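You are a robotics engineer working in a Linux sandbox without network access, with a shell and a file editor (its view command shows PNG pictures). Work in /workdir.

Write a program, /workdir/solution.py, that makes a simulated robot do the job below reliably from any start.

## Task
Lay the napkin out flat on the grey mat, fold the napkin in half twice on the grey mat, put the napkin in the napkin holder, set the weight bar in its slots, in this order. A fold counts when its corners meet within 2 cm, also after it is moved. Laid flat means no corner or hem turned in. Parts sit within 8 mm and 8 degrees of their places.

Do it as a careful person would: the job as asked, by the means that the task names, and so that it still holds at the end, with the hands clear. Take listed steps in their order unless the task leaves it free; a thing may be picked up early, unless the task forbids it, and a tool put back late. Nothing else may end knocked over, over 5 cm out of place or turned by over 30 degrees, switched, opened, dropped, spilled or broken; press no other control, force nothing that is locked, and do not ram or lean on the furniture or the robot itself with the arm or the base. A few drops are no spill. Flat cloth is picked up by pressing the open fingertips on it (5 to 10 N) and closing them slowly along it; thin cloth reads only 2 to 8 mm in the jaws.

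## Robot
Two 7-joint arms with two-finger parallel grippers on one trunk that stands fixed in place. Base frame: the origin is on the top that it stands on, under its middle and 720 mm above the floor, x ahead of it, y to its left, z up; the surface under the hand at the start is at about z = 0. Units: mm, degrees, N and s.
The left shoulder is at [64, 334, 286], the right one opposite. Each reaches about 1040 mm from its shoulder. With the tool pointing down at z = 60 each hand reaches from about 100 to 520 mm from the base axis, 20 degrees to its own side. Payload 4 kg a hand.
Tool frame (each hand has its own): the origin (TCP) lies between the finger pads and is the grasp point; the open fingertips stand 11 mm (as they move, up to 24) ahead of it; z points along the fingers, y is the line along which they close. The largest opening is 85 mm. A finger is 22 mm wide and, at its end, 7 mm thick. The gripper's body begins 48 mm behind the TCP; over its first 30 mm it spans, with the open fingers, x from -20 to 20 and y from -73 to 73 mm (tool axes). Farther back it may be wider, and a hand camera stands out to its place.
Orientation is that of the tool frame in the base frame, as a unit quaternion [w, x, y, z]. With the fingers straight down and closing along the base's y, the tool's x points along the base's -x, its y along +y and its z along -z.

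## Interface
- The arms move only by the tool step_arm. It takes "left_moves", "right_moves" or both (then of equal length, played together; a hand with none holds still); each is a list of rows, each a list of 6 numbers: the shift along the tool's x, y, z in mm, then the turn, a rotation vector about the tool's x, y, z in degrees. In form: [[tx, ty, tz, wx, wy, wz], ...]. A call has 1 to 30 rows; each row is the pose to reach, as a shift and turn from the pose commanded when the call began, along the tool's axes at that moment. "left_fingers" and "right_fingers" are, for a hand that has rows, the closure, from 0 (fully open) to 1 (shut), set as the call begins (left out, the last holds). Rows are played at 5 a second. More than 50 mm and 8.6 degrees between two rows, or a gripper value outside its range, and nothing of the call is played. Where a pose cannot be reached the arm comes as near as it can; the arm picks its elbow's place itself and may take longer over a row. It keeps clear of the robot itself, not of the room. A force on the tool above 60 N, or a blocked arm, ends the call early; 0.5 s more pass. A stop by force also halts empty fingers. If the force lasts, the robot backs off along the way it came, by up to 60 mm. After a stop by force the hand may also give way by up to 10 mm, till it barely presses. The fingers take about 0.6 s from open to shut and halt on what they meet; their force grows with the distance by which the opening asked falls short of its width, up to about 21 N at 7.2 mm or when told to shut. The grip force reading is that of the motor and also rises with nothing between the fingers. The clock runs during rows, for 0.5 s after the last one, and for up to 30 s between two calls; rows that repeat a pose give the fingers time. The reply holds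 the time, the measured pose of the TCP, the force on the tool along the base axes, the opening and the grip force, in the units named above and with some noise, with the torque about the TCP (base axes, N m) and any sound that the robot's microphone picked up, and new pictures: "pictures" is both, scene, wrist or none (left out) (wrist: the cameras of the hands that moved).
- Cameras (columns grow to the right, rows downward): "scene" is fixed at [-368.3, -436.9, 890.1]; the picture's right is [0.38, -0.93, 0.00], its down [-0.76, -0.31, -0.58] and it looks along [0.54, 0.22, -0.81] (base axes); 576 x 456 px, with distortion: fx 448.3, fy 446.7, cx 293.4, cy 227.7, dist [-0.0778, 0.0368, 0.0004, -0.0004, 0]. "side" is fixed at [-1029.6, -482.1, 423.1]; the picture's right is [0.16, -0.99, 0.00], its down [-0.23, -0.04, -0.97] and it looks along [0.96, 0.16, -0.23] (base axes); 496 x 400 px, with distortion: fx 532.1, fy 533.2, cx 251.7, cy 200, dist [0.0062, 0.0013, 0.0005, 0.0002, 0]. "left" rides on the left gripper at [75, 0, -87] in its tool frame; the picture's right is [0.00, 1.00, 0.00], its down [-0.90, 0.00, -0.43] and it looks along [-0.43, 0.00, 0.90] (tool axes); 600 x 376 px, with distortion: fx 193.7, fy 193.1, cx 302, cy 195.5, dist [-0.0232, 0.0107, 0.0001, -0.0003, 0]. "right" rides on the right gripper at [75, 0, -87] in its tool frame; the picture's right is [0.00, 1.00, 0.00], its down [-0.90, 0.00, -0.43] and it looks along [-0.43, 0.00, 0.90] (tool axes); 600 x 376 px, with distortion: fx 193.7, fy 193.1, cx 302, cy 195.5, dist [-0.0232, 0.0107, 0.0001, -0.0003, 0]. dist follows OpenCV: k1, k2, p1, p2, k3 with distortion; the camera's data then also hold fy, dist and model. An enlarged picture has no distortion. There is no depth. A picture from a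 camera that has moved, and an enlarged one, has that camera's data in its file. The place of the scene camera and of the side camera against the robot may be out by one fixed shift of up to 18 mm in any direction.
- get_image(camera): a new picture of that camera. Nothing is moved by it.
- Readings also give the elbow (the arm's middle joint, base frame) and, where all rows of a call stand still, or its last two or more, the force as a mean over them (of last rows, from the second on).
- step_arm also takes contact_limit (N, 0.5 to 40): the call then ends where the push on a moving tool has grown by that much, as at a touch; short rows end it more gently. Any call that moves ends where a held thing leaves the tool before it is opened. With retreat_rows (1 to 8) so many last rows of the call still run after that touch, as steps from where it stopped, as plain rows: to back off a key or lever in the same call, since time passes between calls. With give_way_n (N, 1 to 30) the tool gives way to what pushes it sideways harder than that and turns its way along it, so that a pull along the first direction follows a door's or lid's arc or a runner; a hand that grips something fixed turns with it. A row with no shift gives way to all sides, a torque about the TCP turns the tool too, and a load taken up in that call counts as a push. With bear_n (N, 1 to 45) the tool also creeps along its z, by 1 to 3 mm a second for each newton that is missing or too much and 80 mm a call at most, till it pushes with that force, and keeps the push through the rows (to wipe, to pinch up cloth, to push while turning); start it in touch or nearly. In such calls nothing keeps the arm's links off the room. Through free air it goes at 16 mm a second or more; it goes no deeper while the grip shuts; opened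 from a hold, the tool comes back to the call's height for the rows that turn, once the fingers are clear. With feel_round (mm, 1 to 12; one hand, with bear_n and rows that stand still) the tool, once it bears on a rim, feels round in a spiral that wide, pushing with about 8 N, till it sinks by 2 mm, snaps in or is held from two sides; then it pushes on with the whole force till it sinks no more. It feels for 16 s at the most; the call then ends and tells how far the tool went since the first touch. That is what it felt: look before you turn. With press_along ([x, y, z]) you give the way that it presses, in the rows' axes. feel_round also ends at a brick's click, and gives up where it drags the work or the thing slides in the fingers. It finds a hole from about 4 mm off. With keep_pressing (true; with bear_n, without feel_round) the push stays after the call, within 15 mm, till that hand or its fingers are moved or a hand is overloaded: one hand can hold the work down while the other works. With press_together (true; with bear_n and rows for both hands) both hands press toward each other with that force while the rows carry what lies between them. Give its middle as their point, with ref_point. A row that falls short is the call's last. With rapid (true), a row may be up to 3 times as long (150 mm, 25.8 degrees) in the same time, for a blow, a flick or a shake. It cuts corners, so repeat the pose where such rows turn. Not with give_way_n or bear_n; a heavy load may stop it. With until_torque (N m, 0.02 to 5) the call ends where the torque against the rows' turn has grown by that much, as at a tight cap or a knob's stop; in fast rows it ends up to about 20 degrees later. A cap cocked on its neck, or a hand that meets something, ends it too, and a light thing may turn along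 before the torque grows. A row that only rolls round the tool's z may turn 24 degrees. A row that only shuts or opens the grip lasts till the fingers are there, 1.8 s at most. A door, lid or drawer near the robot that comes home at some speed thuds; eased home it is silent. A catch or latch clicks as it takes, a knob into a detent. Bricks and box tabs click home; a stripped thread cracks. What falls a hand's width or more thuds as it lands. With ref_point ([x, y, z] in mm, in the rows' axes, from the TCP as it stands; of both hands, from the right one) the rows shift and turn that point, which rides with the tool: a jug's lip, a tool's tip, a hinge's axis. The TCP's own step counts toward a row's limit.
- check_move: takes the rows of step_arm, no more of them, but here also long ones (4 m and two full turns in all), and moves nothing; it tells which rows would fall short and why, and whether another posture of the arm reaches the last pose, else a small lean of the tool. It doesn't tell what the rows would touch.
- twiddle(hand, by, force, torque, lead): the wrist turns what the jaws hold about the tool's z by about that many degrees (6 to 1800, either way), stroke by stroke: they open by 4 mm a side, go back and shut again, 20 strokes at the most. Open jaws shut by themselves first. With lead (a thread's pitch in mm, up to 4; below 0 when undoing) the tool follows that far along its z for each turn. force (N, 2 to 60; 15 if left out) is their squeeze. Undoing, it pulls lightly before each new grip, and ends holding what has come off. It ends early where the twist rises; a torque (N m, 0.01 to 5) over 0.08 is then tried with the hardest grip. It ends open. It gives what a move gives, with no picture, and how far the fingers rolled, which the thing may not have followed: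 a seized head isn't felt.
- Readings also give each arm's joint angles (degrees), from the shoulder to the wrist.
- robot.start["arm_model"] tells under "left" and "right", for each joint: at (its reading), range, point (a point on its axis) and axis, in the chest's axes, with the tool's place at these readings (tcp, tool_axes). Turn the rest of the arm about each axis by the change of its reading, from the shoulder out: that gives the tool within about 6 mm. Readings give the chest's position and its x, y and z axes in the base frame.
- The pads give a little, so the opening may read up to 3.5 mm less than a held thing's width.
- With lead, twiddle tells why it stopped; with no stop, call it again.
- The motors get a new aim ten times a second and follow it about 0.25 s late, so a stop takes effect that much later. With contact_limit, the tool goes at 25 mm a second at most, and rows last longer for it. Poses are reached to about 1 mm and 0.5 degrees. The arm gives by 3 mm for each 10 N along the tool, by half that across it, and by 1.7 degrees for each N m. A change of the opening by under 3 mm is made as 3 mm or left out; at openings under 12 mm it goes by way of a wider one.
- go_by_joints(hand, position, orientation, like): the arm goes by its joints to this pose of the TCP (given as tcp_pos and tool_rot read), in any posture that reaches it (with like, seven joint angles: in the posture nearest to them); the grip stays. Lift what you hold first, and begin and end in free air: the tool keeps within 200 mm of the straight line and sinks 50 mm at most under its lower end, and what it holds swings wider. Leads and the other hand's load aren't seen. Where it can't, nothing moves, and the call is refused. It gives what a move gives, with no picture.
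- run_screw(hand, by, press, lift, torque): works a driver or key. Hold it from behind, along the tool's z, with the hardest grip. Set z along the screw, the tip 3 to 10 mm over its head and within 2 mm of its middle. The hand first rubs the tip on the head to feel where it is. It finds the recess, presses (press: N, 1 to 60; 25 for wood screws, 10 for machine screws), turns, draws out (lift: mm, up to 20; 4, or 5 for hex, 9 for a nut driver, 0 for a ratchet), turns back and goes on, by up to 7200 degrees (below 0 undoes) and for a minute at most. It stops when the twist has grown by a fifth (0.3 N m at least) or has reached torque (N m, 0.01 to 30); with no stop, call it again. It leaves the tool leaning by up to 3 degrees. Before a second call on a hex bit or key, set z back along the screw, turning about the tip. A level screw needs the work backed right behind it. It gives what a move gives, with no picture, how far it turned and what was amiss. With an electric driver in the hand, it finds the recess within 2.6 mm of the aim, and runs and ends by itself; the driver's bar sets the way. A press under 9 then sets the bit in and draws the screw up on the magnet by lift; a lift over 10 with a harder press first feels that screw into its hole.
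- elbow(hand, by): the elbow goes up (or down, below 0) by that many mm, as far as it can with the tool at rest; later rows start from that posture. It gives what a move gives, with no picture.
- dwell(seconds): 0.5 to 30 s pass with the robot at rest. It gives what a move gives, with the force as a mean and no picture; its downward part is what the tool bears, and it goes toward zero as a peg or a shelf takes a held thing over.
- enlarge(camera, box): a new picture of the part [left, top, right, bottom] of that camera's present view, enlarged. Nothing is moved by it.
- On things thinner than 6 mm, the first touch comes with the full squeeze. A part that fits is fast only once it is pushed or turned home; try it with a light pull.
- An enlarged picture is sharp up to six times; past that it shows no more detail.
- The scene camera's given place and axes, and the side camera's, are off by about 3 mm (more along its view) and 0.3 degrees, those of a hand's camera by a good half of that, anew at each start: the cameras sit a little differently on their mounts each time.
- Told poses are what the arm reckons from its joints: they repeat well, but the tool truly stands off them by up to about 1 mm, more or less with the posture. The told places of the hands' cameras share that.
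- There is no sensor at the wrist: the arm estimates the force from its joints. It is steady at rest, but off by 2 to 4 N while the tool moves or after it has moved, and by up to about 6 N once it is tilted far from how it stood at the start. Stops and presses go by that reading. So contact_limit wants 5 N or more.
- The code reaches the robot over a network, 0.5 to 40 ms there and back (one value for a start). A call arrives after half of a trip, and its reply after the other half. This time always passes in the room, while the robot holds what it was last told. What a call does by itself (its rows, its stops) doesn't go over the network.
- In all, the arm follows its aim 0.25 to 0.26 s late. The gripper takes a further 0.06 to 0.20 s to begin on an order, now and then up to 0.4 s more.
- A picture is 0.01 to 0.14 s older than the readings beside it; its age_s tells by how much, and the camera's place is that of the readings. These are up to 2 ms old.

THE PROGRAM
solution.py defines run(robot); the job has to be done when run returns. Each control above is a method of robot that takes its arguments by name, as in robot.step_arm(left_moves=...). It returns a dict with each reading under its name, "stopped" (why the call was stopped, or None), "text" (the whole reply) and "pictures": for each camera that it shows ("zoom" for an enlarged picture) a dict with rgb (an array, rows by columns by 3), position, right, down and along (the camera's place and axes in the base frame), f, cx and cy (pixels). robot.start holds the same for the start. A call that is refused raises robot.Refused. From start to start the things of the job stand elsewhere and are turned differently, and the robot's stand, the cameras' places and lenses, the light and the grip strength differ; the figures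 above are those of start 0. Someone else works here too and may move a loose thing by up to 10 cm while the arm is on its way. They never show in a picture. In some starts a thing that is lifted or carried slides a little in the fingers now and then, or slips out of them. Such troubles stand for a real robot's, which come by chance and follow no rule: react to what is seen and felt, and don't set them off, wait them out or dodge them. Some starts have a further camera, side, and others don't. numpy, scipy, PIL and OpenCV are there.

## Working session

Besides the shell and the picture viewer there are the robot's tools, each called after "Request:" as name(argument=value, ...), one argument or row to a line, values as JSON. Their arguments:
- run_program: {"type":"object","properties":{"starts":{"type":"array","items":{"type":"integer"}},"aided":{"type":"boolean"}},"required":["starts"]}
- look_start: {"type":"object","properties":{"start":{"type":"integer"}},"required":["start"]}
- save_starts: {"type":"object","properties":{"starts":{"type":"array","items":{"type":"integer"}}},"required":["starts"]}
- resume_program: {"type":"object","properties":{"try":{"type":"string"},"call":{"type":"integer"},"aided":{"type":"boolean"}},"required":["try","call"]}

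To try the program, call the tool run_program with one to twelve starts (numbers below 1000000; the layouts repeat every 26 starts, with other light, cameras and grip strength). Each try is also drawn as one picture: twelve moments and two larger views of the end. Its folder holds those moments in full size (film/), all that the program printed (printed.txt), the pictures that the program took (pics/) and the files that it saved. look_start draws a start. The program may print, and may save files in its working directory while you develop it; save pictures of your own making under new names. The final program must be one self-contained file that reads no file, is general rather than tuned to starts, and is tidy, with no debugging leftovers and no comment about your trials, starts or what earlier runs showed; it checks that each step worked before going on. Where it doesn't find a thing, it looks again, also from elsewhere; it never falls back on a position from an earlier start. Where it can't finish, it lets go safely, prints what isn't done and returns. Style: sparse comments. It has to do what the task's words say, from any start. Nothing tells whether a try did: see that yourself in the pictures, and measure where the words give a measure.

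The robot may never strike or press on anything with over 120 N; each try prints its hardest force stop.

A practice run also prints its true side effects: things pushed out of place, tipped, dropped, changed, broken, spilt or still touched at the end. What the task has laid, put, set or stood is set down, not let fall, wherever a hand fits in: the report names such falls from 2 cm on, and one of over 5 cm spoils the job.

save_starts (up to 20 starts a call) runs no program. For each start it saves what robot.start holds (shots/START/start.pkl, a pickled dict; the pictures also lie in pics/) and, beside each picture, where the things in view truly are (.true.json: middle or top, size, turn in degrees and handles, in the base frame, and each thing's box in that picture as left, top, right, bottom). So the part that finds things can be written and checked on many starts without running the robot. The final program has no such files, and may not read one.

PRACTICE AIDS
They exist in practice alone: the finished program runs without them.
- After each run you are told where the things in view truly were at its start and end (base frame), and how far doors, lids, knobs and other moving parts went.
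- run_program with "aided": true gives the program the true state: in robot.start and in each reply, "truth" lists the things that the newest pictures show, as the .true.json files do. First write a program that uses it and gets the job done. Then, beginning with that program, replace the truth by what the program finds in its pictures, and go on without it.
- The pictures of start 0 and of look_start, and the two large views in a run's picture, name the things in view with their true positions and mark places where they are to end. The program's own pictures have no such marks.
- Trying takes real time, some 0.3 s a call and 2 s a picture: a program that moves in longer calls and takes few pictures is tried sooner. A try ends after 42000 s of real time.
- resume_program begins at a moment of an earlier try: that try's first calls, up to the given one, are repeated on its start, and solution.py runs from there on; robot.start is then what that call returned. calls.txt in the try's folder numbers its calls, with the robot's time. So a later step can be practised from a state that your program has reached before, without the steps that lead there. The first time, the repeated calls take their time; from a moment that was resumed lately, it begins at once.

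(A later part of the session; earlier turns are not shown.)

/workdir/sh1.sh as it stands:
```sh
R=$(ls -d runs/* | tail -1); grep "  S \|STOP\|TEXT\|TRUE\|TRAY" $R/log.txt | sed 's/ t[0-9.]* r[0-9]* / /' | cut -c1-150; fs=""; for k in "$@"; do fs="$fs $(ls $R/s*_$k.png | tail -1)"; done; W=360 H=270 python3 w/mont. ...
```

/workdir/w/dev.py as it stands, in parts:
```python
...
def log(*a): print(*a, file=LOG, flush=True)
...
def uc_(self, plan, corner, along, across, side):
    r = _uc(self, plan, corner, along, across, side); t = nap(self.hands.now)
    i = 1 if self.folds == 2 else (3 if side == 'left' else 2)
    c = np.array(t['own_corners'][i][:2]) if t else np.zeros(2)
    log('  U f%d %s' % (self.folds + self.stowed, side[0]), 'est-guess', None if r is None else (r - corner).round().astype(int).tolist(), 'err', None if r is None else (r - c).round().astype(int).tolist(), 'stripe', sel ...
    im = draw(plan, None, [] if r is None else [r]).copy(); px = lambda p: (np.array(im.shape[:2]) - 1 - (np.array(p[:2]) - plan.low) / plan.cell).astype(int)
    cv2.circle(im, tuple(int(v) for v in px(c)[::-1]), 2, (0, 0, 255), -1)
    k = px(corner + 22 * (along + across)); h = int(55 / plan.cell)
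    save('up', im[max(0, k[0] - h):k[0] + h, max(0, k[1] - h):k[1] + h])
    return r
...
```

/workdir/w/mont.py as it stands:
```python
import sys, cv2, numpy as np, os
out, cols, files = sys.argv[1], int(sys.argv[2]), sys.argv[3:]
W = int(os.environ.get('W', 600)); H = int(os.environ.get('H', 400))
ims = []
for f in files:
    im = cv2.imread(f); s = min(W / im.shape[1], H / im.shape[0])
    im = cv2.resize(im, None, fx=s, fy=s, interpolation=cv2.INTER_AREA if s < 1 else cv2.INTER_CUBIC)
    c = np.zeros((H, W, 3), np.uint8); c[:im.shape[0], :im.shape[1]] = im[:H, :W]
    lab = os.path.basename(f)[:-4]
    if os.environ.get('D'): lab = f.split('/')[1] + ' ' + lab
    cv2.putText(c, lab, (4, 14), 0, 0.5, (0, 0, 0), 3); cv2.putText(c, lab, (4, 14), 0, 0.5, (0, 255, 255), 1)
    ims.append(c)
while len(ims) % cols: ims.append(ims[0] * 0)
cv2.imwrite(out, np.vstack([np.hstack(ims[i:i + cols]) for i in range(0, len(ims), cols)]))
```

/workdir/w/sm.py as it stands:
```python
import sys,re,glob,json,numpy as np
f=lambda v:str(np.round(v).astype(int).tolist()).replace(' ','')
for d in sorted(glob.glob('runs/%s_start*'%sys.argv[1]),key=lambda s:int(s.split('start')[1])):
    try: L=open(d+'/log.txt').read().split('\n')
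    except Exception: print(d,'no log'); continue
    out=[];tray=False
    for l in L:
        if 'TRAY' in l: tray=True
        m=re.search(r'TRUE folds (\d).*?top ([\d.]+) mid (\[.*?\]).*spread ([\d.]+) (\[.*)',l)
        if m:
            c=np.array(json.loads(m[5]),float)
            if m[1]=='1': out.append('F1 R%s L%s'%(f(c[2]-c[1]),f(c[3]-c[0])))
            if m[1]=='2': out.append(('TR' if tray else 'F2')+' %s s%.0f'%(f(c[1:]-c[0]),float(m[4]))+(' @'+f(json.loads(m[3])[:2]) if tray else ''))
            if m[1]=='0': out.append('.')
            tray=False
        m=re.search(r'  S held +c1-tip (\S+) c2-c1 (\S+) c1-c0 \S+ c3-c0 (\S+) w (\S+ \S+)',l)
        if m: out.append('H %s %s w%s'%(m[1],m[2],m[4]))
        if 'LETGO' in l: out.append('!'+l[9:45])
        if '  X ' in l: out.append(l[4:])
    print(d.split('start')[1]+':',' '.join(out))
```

```bash
cd /workdir; python3 w/sm.py 159 | cut -c1-330; for s in 27 29 33 45; do echo == $s; grep -m1 -B4 "LETGO an arm" runs/159_start$s/log.txt | sed 's/ t[0-9.]* r[0-9]* / /; s/F\[[-0-9,]*\] //g' | cut -c1-210; done; grep -h "  U " runs/159_start*/log.txt | cut -c1-70 | sed 's/est-guess//; s/, /,/g; s/stripe//' | awk '{printf "%s%s %s e%s %.0f | ", $2,$3,$4,$6,$7; if (NR%5==0) print ""}'
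```

```text
27: . . . . . . F1 R[9,5,-2] L[5,6,-1] !an arm could not reach its place F1 R[10,96,1] L[4,4,-1]
29: . . . . . . F1 R[13,11,-5] L[1,9,0] !an arm could not reach its place F1 R[6,9,-1] L[1,7,0] H [23,-20,18] [-2,2,-1] w2.1 2.4 F2 [[-2,0,6],[0,0,5],[2,3,0]] s8 TR [[-14,1,6],[-2,2,7],[3,-2,0]] s18 @[103,-579] TR [[0,7,6],[1,2,6],[3,-3,0]] s12 @[105,-578] !the weight bar is not where it was e !the weight bar is not where it was
31: . . . . . . !the fingers are empty . . !a corner of the napkin is not where  . !a corner of the napkin is not where  . !a corner of the napkin is not where 
33: . . . . . . !the fingers are empty . !an arm could not reach its place F1 R[24,6,0] L[-3,2,0] !an arm could not reach its place F1 R[1,-1,0] L[-5,-3,1] !an arm could not reach its place
34: . . . . . . !the fingers are empty . . . . . . . . . . . .
39: . . . . . . F1 R[10,3,-3] L[7,1,-2] !an arm could not reach its place F1 R[8,3,-2] L[7,1,-2] H [17,-20,17] [-1,-2,3] w2.0 2.0 F2 [[4,-4,7],[6,2,7],[9,-3,0]] s10 TR [[-14,-2,7],[-2,-1,8],[0,-8,0]] s17 @[96,-575] TR [[-4,2,7],[-2,-1,6],[0,-8,0]] s13 @[97,-575] !the weight bar is not where it was e !the weight bar is not where 
41: . . . . . . F1 R[11,7,-3] L[5,1,-1] !an arm could not reach its place F1 R[8,6,-1] L[4,1,0] H [-2,-16,15] [-1,-6,6] w1.9 1.9 F2 [[-8,-10,7],[-9,1,6],[3,-4,0]] s15 TR [[-21,6,6],[-1,10,7],[-1,-3,0]] s23 @[96,-581] TR [[-10,9,6],[-1,10,6],[-1,-3,0]] s16 @[98,-580] !the weight bar is not where it was e !the weight bar is not wh
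42: . . . . . . F1 R[11,9,-3] L[2,6,0] !an arm could not reach its place F1 R[10,8,-2] L[2,5,0] H [20,-18,15] [0,2,0] w2.0 2.0 F2 [[0,-4,6],[0,-3,5],[4,4,0]] s11 TR [[-27,-5,4],[-5,0,6],[1,-4,0]] s28 @[103,-579] TR [[-4,1,5],[10,4,4],[11,-1,0]] s16 @[110,-580] TR [[3,5,4],[10,4,3],[11,-1,0]] s11 @[111,-580] !the weight bar is no
43: . . . . . . F1 R[10,5,-2] L[5,4,0] !an arm could not reach its place F1 R[9,4,-2] L[6,4,-1] H [15,-19,17] [-2,-2,3] w2.0 2.0 F2 [[-2,-2,5],[2,3,4],[6,1,0]] s10 TR [[-14,0,7],[-1,-1,7],[1,-6,0]] s18 @[98,-577] TR [[-3,4,5],[0,-1,5],[2,-6,0]] s12 @[101,-577] !the weight bar is not where it was e !the weight bar is not where it
44: . . . . . . F1 R[14,17,-6] L[-4,14,2] !an arm could not reach its place F1 R[9,15,-3] L[-3,12,2] H [24,-18,18] [1,4,-3] w2.1 2.1 F2 [[3,5,3],[4,3,2],[0,8,1]] s8 TR [[-16,0,4],[-3,-1,5],[3,1,2]] s19 @[102,-564] TR [[0,6,3],[-2,-1,3],[3,1,1]] s7 @[104,-563] !the weight bar is not where it was e !the weight bar is not where it 
45: . !the weight bar is not in the fingers . . . . . . F1 R[13,7,-3] L[5,7,-1] !an arm could not reach its place F1 R[6,3,0] L[6,5,-1] !an arm could not reach its place F1 R[5,3,1] L[6,3,-1] !an arm could not reach its place
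46: . . . . . . F1 R[10,8,-4] L[0,8,1] !an arm could not reach its place F1 R[8,6,-2] L[0,8,1] H [23,-20,18] [1,0,1] w2.0 2.0 F2 [[0,1,3],[2,4,2],[2,6,1]] s6 TR [[-16,-3,4],[0,1,5],[4,0,1]] s20 @[102,-569] TR [[-4,3,3],[0,0,3],[4,0,1]] s9 @[103,-569] !the weight bar is not where it was e !the weight bar is not where it was e !th
== 27
take_short_:14   l[259,-208,125] w63.9 r[316,-279,9] w2.0 | [[425,74,2],[414,-303,1],[420,-300,1],[429,78,1]] 0.51 22.0
take_short_:8    l[258,-208,124] w63.9 r[317,-243,60] w2.0 | [[425,73,2],[403,-285,48],[419,-223,37],[429,78,1]] 0.46 95.0
take_short_:5    l[259,-237,126] w63.9 r[317,-243,60] w2.0 | [[425,73,2],[403,-285,48],[416,-218,32],[429,78,1]] 0.46 95.0
    TEXT left hand out of reach, approached as far as the arm can: row 2 (row 2: the arm would meet the other arm; short by 11.0 mm and 0.0 degrees)
   LETGO an arm could not reach its place
== 29
take_short_:14   l[241,-204,125] w64.0 r[300,-274,9] w2.1 | [[408,71,1],[399,-303,2],[405,-296,1],[409,78,1]] 0.51 26.0
take_short_:8    l[241,-204,125] w64.0 r[300,-239,60] w2.1 | [[408,71,1],[386,-291,42],[394,-281,37],[409,78,1]] 0.45 99.0
take_short_:5    l[242,-231,127] w64.0 r[300,-239,60] w2.1 | [[408,71,1],[386,-291,41],[393,-281,37],[409,78,1]] 0.45 98.0
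    TEXT left hand out of reach, approached as far as the arm can: row 2 (row 2: the arm would meet the other arm; short by 14.0 mm and 0.0 degrees)
   LETGO an arm could not reach its place
== 33
   CORNER [ 415. -293.] ([413.8, -293.6], 87, -180)
first_fold:3     l[371,80,39] w2.2 r[387,-279,39] w2.2 | [[409,83,10],[413,-292,6],[387,-289,38],[371,93,40]] 0.46 53.0
first_fold:1     l[372,77,40] w50.4 r[387,-277,40] w50.4 | [[412,83,1],[414,-292,1],[438,-286,1],[409,85,1]] 0.51 16.0
first_fold:1     l[387,89,45] w50.4 r[391,-285,49] w50.4 | [[412,83,1],[414,-292,1],[438,-286,1],[409,85,1]] 0.51 16.0
   LETGO an arm could not reach its place
== 45
take_short_:14   l[241,-209,126] w63.9 r[298,-279,9] w2.1 | [[406,74,2],[394,-302,1],[400,-300,1],[411,80,1]] 0.52 21.0
take_short_:8    l[240,-208,125] w63.9 r[299,-244,61] w2.1 | [[406,74,2],[388,-280,50],[393,-280,47],[412,79,1]] 0.47 83.0
take_short_:5    l[241,-235,127] w63.9 r[299,-244,60] w2.1 | [[406,74,2],[387,-280,51],[393,-280,47],[412,79,1]] 0.47 83.0
    TEXT left hand out of reach, approached as far as the arm can: row 2 (row 2: the arm would meet the other arm; short by 14.0 mm and 0.0 degrees)
   LETGO an arm could not reach its place
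f1l [7,6] e[2,-3] 39 | f1r [10,5] e[1,-2] 33 | f1l [5,11] e[6,2] 39 | f1r [13,12] e[2,0] 34 | f3r [-9,5] e[0,0] 34 | 
f3r [11,0] e[1,-13] 34 | f1l [8,3] e[1,0] 39 | f1r [11,4] e[1,-1] 34 | f3r [-3,8] e[-1,0] 34 | f3r [9,6] e[0,-7] 34 | 
f1l [8,8] e[5,3] 40 | f1r [11,6] e[1,-3] 35 | f3r [-9,12] e[-2,-2] 35 | f3r [2,14] e[-2,-4] 35 | f1l [7,8] e[3,-1] 40 | 
f1r [11,6] e[-2,-3] 34 | f3r [-16,2] e[0,5] 34 | f3r [-1,4] e[-1,3] 34 | f3r [5,6] e[-2,1] 34 | f1l [8,6] e[2,1] 39 | 
f1r [10,6] e[1,0] 33 | f3r [-5,5] e[-3,-3] 33 | f3r [5,9] e[-4,-3] 33 | f1l [3,15] e[8,0] 38 | f1r [14,18] e[-2,0] 34 | 
f3r [-10,4] e[0,3] 34 | f3r [11,1] e[0,-7] 34 | f1l [8,6] e[3,-3] 39 | f1r [12,6] e[3,-3] 35 | f1l [5,6] e[2,-1] 38 | 
f1r [8,6] e[-1,1] 34 | f3r [-9,2] e[1,-1] 34 | f3r [4,5] e[1,-4] 34 | 
```

```bash
cd /workdir; for s in 29 43 42; do echo == $s; grep "take_short_:\|TEXT\|swing" runs/159_start$s/log.txt | sed 's/ t[0-9.]* r[0-9]* / /; s/F\[[-0-9,]*\] //g; s/|.*//; s/.*as far as the arm can//' | tail -32 | grep -B3 -A2 "short by" | cut -c1-150; done; echo; awk '/TRAY/{n++} n>=2' runs/159_start29/log.txt | sed 's/ t[0-9.]* r[0-9]* / /; s/F\[[-0-9,]*\] //g; s/|.*//' | cut -c1-120 | head -20; D=1 W=400 H=250 python3 w/mont.py w/m0.png 3 $(ls runs/159_start29/pics/*right.png | tail -4) $(ls runs/159_start45/pics/*right.png | head -2)
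```

```text
== 29
take_short_:14   l[241,-204,125] w64.0 r[300,-274,9] w2.1 
take_short_:8    l[241,-204,125] w64.0 r[300,-239,60] w2.1 
take_short_:5    l[242,-231,127] w64.0 r[300,-239,60] w2.1 
: row 2 (row 2: the arm would meet the other arm; short by 14.0 mm and 0.0 degrees)
swing right [-27.6, 15.6, 0.6, 94.4, -0.2, 70.4, -61.8] 194.5
swing left [37.1, 14.8, -4.1, 69.9, -8.1, 87.6, 48.9] 197.2
== 43
take_short_:14   l[235,-205,125] w64.8 r[292,-277,9] w2.0 
take_short_:8    l[235,-205,125] w64.8 r[293,-240,60] w2.0 
take_short_:5    l[235,-232,127] w64.8 r[292,-241,60] w2.0 
: row 2 (row 2: the arm would meet the other arm; short by 12.0 mm and 0.0 degrees)
swing right [-28.1, 15.3, -0.3, 94.8, 0.1, 69.7, -62.1] 197.5
swing left [37.3, 14.8, -3.8, 69.9, -8.0, 87.5, 48.8] 200.2
== 42
take_short_:14   l[232,-203,125] w63.6 r[292,-274,9] w1.6 
take_short_:8    l[233,-203,124] w63.6 r[291,-239,60] w1.6 
take_short_:5    l[234,-231,126] w63.6 r[291,-239,60] w1.6 
: row 2 (row 2: the arm would meet the other arm; short by 13.0 mm and 0.0 degrees)
swing right [-29.0, 15.5, -1.4, 94.7, 0.6, 69.9, -62.6] 197.4
swing left [36.9, 14.7, -3.9, 70.1, -8.4, 87.3, 49.2] 200.0

   TRAY middle [ 102.7 -577.8] turn 4.3 len [193.0, 180.0, 181.0, 193.0] truth [105.0, -578.0, 8.0]
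   TRUE folds 2 open 0.27 top 38.0 mid [105.0, -578.0, 8.0] d03 4 d12 5 spread 12.0 [[199,-663,5],[199,-656,11],[200,-66
  U f3 r est-guess [11, 0] err [1, -13] stripe 34.465628246823925
look:3           l[380,-10,395] w85.0 r[191,-571,268] w0.0 
   LOCATE HOLDER z20 score 0.55 [  99.9 -580.9] 0.00
look:3           l[380,-10,396] w85.0 r[120,-580,168] w0.0 
   LOCATE HOLDER z20 score 0.47 [ 100.5 -581.1] 0.00
look:12          l[380,-10,396] w84.7 r[431,-450,268] w0.0 
   LOCATE BAR z10 score 0.00 [ 606.3 -573.3] 89.25
look:12          l[380,-10,395] w84.7 r[122,-580,165] w0.0 
   LOCATE KNOB z52 score 0.25 [  43.2 -513.6] -0.25
look:12          l[380,-10,396] w84.7 r[430,-311,288] w0.0 
   LOCATE BAR z10 score 0.00 [ 601.1 -574.1] 91.50
look:12          l[380,-10,395] w84.7 r[122,-580,169] w0.0 
   LOCATE KNOB z52 score 0.25 [  55.6 -513.2] -0.25
look:12          l[380,-10,396] w84.7 r[329,-540,317] w0.0 
   LOCATE BAR z10 score 0.22 [ 317.1 -314.1] 99.25
take_bar:11      l[380,-10,396] w84.7 r[334,-311,81] w50.4 
   LOCATE BAR z10 score 0.03 [ 352.1 -283.5] 108.75
   LETGO the weight bar is not where it was expected
```

View /workdir/w/m0.png

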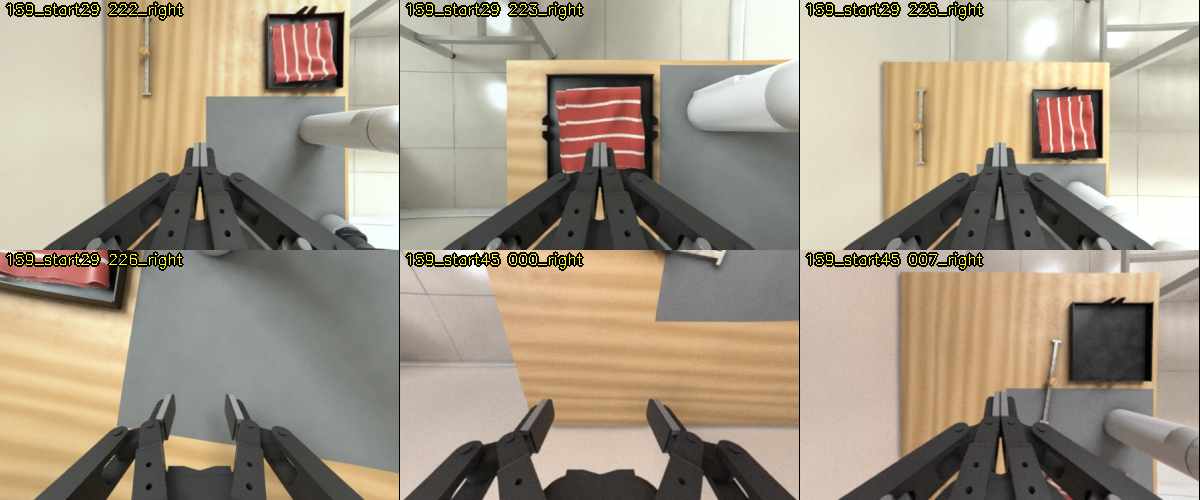

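```bash
cd /workdir; for s in 31 33 34; do echo == $s; grep -m1 -B8 "LETGO the fingers" runs/159_start$s/log.txt | sed 's/ t[0-9.]* r[0-9]* / /' | cut -c1-190; grep -A3 -m1 "LETGO the fingers" runs/159_start$s/log.txt | tail -1 | sed 's/.*|//'; done; grep -h -A7 "ORDER" runs/159_start*/log.txt | grep "^pinch:1" | sed 's/.*\] w\([0-9.]*\) r.*\] w\([0-9.]*\) .*/\1,\2/' | tr '\n' ' '; echo; grep "SEEN" runs/159_start34/log.txt | cut -c1-110 | tail -13;  D=1 W=300 H=330 python3 w/mont.py w/m0.png 6 $(ls runs/159_start34/s*_survey.png | sed -n '6,11p') $(ls runs/159_start31/s*_survey.png | sed -n '6,9p') $(ls runs/159_start33/s*_survey.png | sed -n '6,7p')
```

```text
== 31
   CORNER [ 408. -284.] ([407.4, -288.9], 87, 180)
press:4          l[411,83,3] F[1,1,1] w36.8 r[395,-282,3] F[0,0,0] w37.2 | [[49,95,1],[35,-278,1],[408,-288,1],[422,88,3]] 0.99 6.0
press:2          l[412,83,0] F[0,0,2] w36.8 r[395,-282,-1] F[0,0,4] w37.2 | [[49,95,1],[35,-278,1],[408,-287,1],[422,88,1]] 0.99 6.0
press:2          l[412,83,-1] F[0,2,8] w36.8 r[396,-282,-1] F[0,0,7] w37.5 | [[49,95,1],[35,-278,1],[409,-287,1],[422,88,1]] 0.99 6.0
pinch:1          l[412,81,1] F[0,0,9] w0.8 r[394,-281,1] F[-3,-1,10] w1.5 | [[61,95,1],[51,-280,1],[395,-282,1],[414,80,0]] 0.97 14.0
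plough:3         l[401,82,37] F[1,0,1] w0.8 r[385,-281,37] F[0,0,-1] w1.5 | [[61,95,1],[51,-280,1],[386,-282,36],[413,88,31]] 0.94 50.0
first_fold:11    l[431,76,372] F[0,0,-1] w0.8 r[430,-289,372] F[1,1,-1] w1.5 | [[474,63,17],[466,-304,34],[431,-290,372],[443,83,366]] 0.12 386.0
first_fold:15    l[164,75,140] F[-1,-2,0] w0.5 r[165,-291,139] F[-1,2,-1] w1.5 | [[406,70,11],[405,-302,12],[165,-292,138],[174,82,130]] 0.66 151.0
   LETGO the fingers are empty
 [[424,71,11],[380,-302,12],[193,-239,1],[175,80,131]] 0.73 142.0
== 33
   EDGE [ 383. -250.] -91 [ 382.1 -282.5]
   STRIPE from [ 382. -283.] 34.5
hover:8          l[415,88,75] F[-1,0,0] w36.7 r[401,-273,74] F[-1,0,-1] w36.7 | [[51,98,1],[39,-275,1],[411,-277,1],[423,96,3]] 0.99 6.0
   CORNER [429.  95.] ([425.5, 94.6], -174, -86)
   CORNER [ 412. -280.] ([411.6, -276.7], 90, -178)
press:3          l[414,87,1] F[-2,0,0] w36.7 r[398,-270,2] F[-1,0,-1] w36.7 | [[51,98,1],[39,-275,1],[411,-277,1],[423,96,3]] 0.99 6.0
press:2          l[415,86,0] F[-3,2,8] w37.1 r[399,-270,0] F[-3,0,8] w37.1 | [[51,98,1],[39,-275,1],[412,-277,1],[424,96,1]] 0.99 6.0
pinch:1          l[415,85,1] F[-2,0,8] w0.0 r[398,-270,2] F[-6,0,9] w1.4 | [[62,101,1],[55,-276,1],[398,-273,1],[415,89,0]] 0.96 15.0
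   LETGO the fingers are empty
 [[63,100,1],[55,-276,1],[426,-273,1],[425,93,1]] 0.98 11.0
== 34
press:2          l[416,84,-1] F[-1,2,10] w37.4 r[397,-278,0] F[0,1,4] w36.7 | [[51,97,1],[38,-276,1],[410,-288,1],[426,90,1]] 1.0 6.0
press:2          l[416,84,-1] F[-1,2,8] w37.4 r[398,-278,0] F[-1,1,9] w37.1 | [[51,97,1],[38,-276,1],[410,-287,1],[426,90,1]] 1.0 6.0
pinch:1          l[416,82,1] F[-1,-1,6] w0.8 r[397,-277,1] F[-2,1,9] w2.0 | [[64,96,1],[56,-283,1],[397,-284,1],[418,80,0]] 0.96 16.0
plough:3         l[404,84,37] F[0,0,-1] w0.8 r[387,-277,39] F[0,1,1] w2.0 | [[64,96,1],[56,-283,1],[386,-284,38],[417,90,32]] 0.93 53.0
first_fold:11    l[429,73,372] F[-1,0,0] w0.8 r[429,-288,372] F[0,2,-1] w2.0 | [[475,61,16],[463,-310,32],[429,-295,372],[442,80,369]] 0.12 387.0
first_fold:15    l[165,76,139] F[1,-2,-1] w0.8 r[164,-287,139] F[1,2,2] w2.0 | [[407,69,12],[403,-307,9],[164,-295,138],[176,83,131]] 0.65 153.0
first_fold:6     l[285,74,110] F[0,0,0] w0.0 r[285,-289,111] F[-1,1,1] w2.0 | [[406,69,12],[403,-307,9],[285,-296,110],[353,17,1]] 0.54 125.0 STOP  6 (left hand): the held thing left the too
first_fold:1     l[285,74,110] F[0,-1,0] w0.0 r[285,-289,111] F[-1,1,2] w2.0 | [[406,69,12],[403,-307,9],[285,-296,110],[353,17,1]] 0.54 125.0
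   LETGO the fingers are empty
 [[406,69,12],[404,-307,9],[297,-307,1],[353,17,1]] 0.55 30.0

   SEEN area 0.966 corners [[62, 96], [42, -274], [408, -286], [424, 88]] len [370.0, 366.0, 374.0, 362.0] squ
   SEEN area 0.533 corners [[209, 60], [221, -308], [408, -300], [407, 68]] len [368.0, 188.0, 369.0, 198.0] s
   SEEN area 0.520 corners [[442, 152], [450, -214], [640, -212], [641, 154]] len [366.0, 189.0, 366.0, 200.0]
   SEEN area 0.513 corners [[150, 86], [155, -278], [341, -281], [346, 94]] len [365.0, 186.0, 375.0, 195.0] s
   SEEN area 0.496 corners [[440, 152], [455, -218], [641, -210], [638, 157]] len [371.0, 186.0, 368.0, 198.0]
   SEEN area 0.522 corners [[164, 98], [136, -276], [323, -286], [356, 92]] len [376.0, 188.0, 379.0, 192.0] s
   SEEN area 0.499 corners [[442, 148], [454, -224], [638, -220], [638, 156]] len [372.0, 185.0, 375.0, 197.0]
   SEEN area 0.517 corners [[143, 80], [148, -280], [338, -272], [335, 108]] len [360.0, 191.0, 380.0, 194.0] 
   SEEN area 0.496 corners [[443, 146], [450, -224], [636, -215], [638, 157]] len [371.0, 186.0, 372.0, 195.0]
   SEEN area 0.500 corners [[155, 100], [134, -268], [332, -268], [344, 102]] len [368.0, 198.0, 369.0, 189.0]
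   SEEN area 0.489 corners [[452, 145], [449, -220], [642, -212], [640, 154]] len [365.0, 194.0, 366.0, 188.0]
   SEEN area 0.510 corners [[138, 91], [158, -280], [350, -258], [322, 116]] len [371.0, 193.0, 376.0, 185.0] 
   SEEN area 0.494 corners [[458, 151], [449, -220], [640, -214], [640, 152]] len [371.0, 191.0, 366.0, 182.0]
```

View /workdir/w/m0.png

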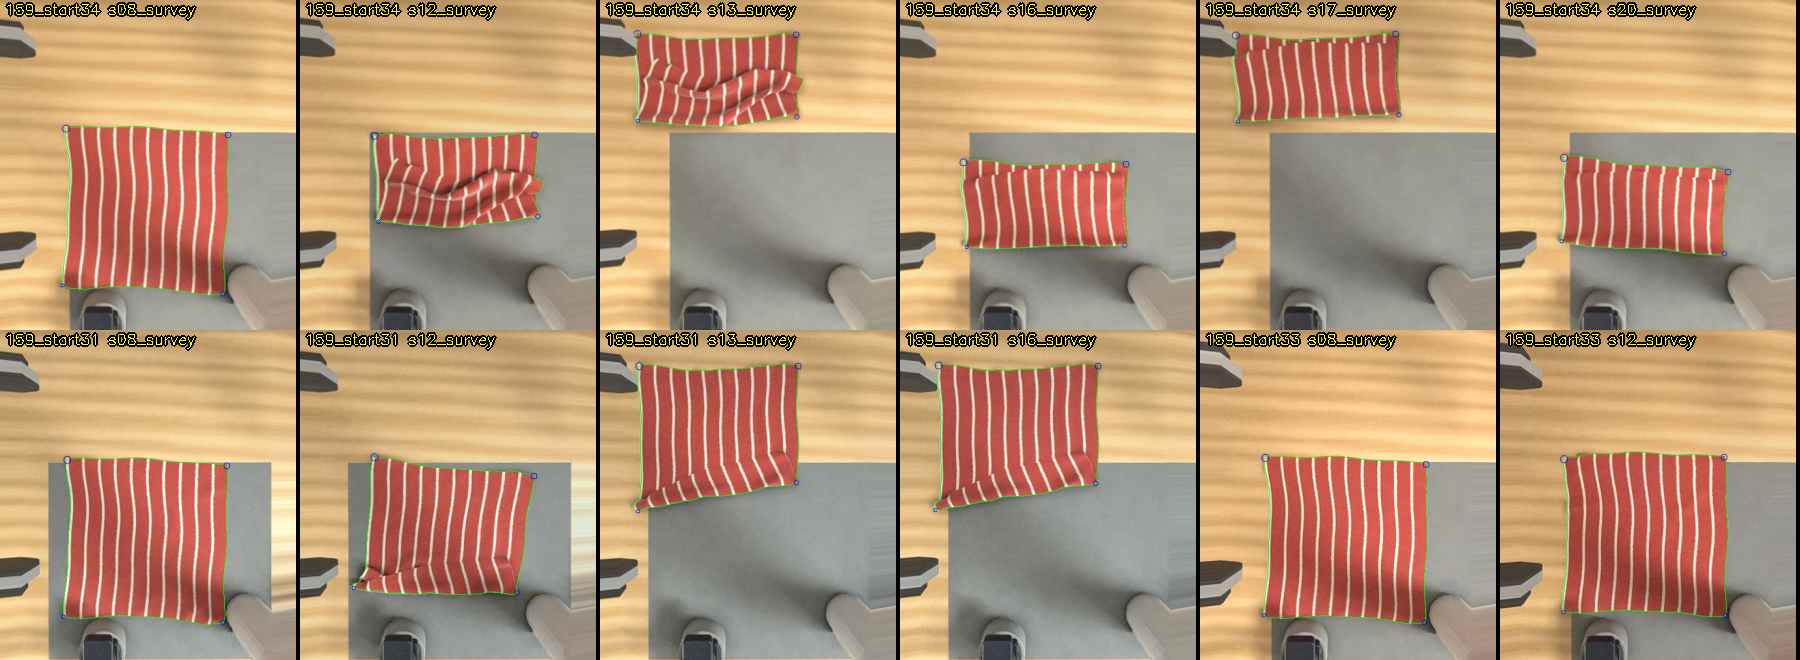

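```bash
cd /workdir; grep -m1 -B22 "LETGO an arm" runs/159_start33/log.txt | sed 's/ t[0-9.]* r[0-9]* / /' | grep -v "EDGE\|STRIPE" | cut -c1-165; python3 - <<'E'
import re,glob,json,numpy as np
rows=[]
for f in glob.glob('/workdir/runs/15[89]_start*/log.txt'):
    L=open(f).read().split('\n')
    for i,l in enumerate(L):
        m=re.search(r'SEEN area ([\d.]+) corners (\[\[.*?\]\]) len (\[.*?\]) square (\[\[.*\]\])',l)
        if m and float(m[1])>0.88:
            t=[x for x in L[i+1:i+3] if 'TRUE' in x]
            if not t: continue
            c=np.array(json.loads(m[2]));q=np.array(json.loads(m[4]));tt=re.search(r'open ([\d.]+) top ([\d.]+)',t[0])
            rows.append((float(m[1]),np.linalg.norm(q-np.roll(q,1,0),axis=1).min(),np.linalg.norm(q-c,axis=1).max(),float(tt[1]),float(tt[2])))
r=np.array(rows);print(len(r));print(np.percentile(r,[0,3,10,50,90,97,100],axis=0).round(2))
E
```

```text
hover:8          l[410,87,74] F[-2,1,0] w36.7 r[414,-274,74] F[-3,-1,-2] w36.7 | [[63,100,1],[55,-276,1],[426,-273,1],[425,93,1]] 0.98 11.0
   CORNER [422.  94.] ([426.4, 88.7], -171, -89)
   CORNER [ 428. -281.] ([427.1, -269.5], 90, -167)
press:3          l[414,81,2] F[-2,0,0] w36.7 r[415,-262,2] F[-2,-1,-2] w36.7 | [[63,100,1],[55,-276,1],[426,-273,1],[425,93,1]] 0.98 11.0
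press:2          l[415,81,-1] F[-3,2,8] w37.1 r[416,-262,0] F[-2,1,10] w37.1 | [[63,100,1],[55,-276,1],[426,-273,1],[426,94,1]] 0.98 10.0
pinch:1          l[414,80,1] F[-3,0,9] w2.2 r[415,-262,2] F[-3,0,8] w2.2 | [[74,97,1],[74,-282,1],[414,-273,1],[414,93,2]] 0.95 16.0
plough:3         l[404,81,38] F[-1,0,0] w2.2 r[405,-261,38] F[-2,1,0] w2.2 | [[74,97,1],[74,-282,1],[404,-272,37],[404,94,38]] 0.93 52.0
first_fold:11    l[429,69,374] F[-2,-4,0] w2.2 r[429,-285,373] F[-1,4,-1] w2.2 | [[461,83,33],[455,-290,28],[429,-296,371],[429,82,374]] 0.11 389.0
first_fold:15    l[169,70,140] F[-2,-9,0] w2.2 r[168,-288,139] F[-2,9,-1] w2.2 | [[408,83,10],[413,-292,7],[168,-298,139],[169,83,141]] 0.67 153.0
first_fold:6     l[285,72,110] F[-2,-11,0] w2.2 r[285,-287,109] F[-2,10,-2] w2.2 | [[409,83,10],[413,-292,7],[285,-297,109],[285,85,111]] 0.51 124.0
   CORNER [404.  80.] ([413.6, 79.6], -178, -92)
   CORNER [ 404. -294.] ([414.7, -293.2], 90, -179)
first_fold:4     l[336,80,63] F[-2,-12,0] w2.2 r[337,-279,62] F[-1,10,0] w2.2 | [[409,83,10],[413,-292,7],[337,-290,61],[336,92,64]] 0.48 77.0
   CORNER [414.  80.] ([411.6, 79.7], -177, -90)
   CORNER [ 415. -293.] ([413.8, -293.6], 87, -180)
first_fold:3     l[371,80,39] F[-1,-12,0] w2.2 r[387,-279,39] F[-2,12,-1] w2.2 | [[409,83,10],[413,-292,6],[387,-289,38],[371,93,40]] 0.46 53.0
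first_fold:1     l[372,77,40] F[-1,1,0] w50.4 r[387,-277,40] F[0,0,-2] w50.4 | [[412,83,1],[414,-292,1],[438,-286,1],[409,85,1]] 0.51 16.0
first_fold:1     l[387,89,45] F[-1,0,0] w50.4 r[391,-285,49] F[0,-2,-2] w50.4 | [[412,83,1],[414,-292,1],[438,-286,1],[409,85,1]] 0.51 16.0
   LETGO an arm could not reach its place
74
[[  0.94 352.02   3.61   0.96   4.  ]
 [  0.94 361.25   4.15   0.97   4.  ]
 [  0.95 363.02   5.     0.97   5.  ]
 [  0.96 367.02   6.4    0.98   6.  ]
 [  0.98 370.71   7.81   1.     8.  ]
 [  0.99 372.82   8.53   1.    10.  ]
 [  0.99 375.03   8.94   1.    11.  ]]
```

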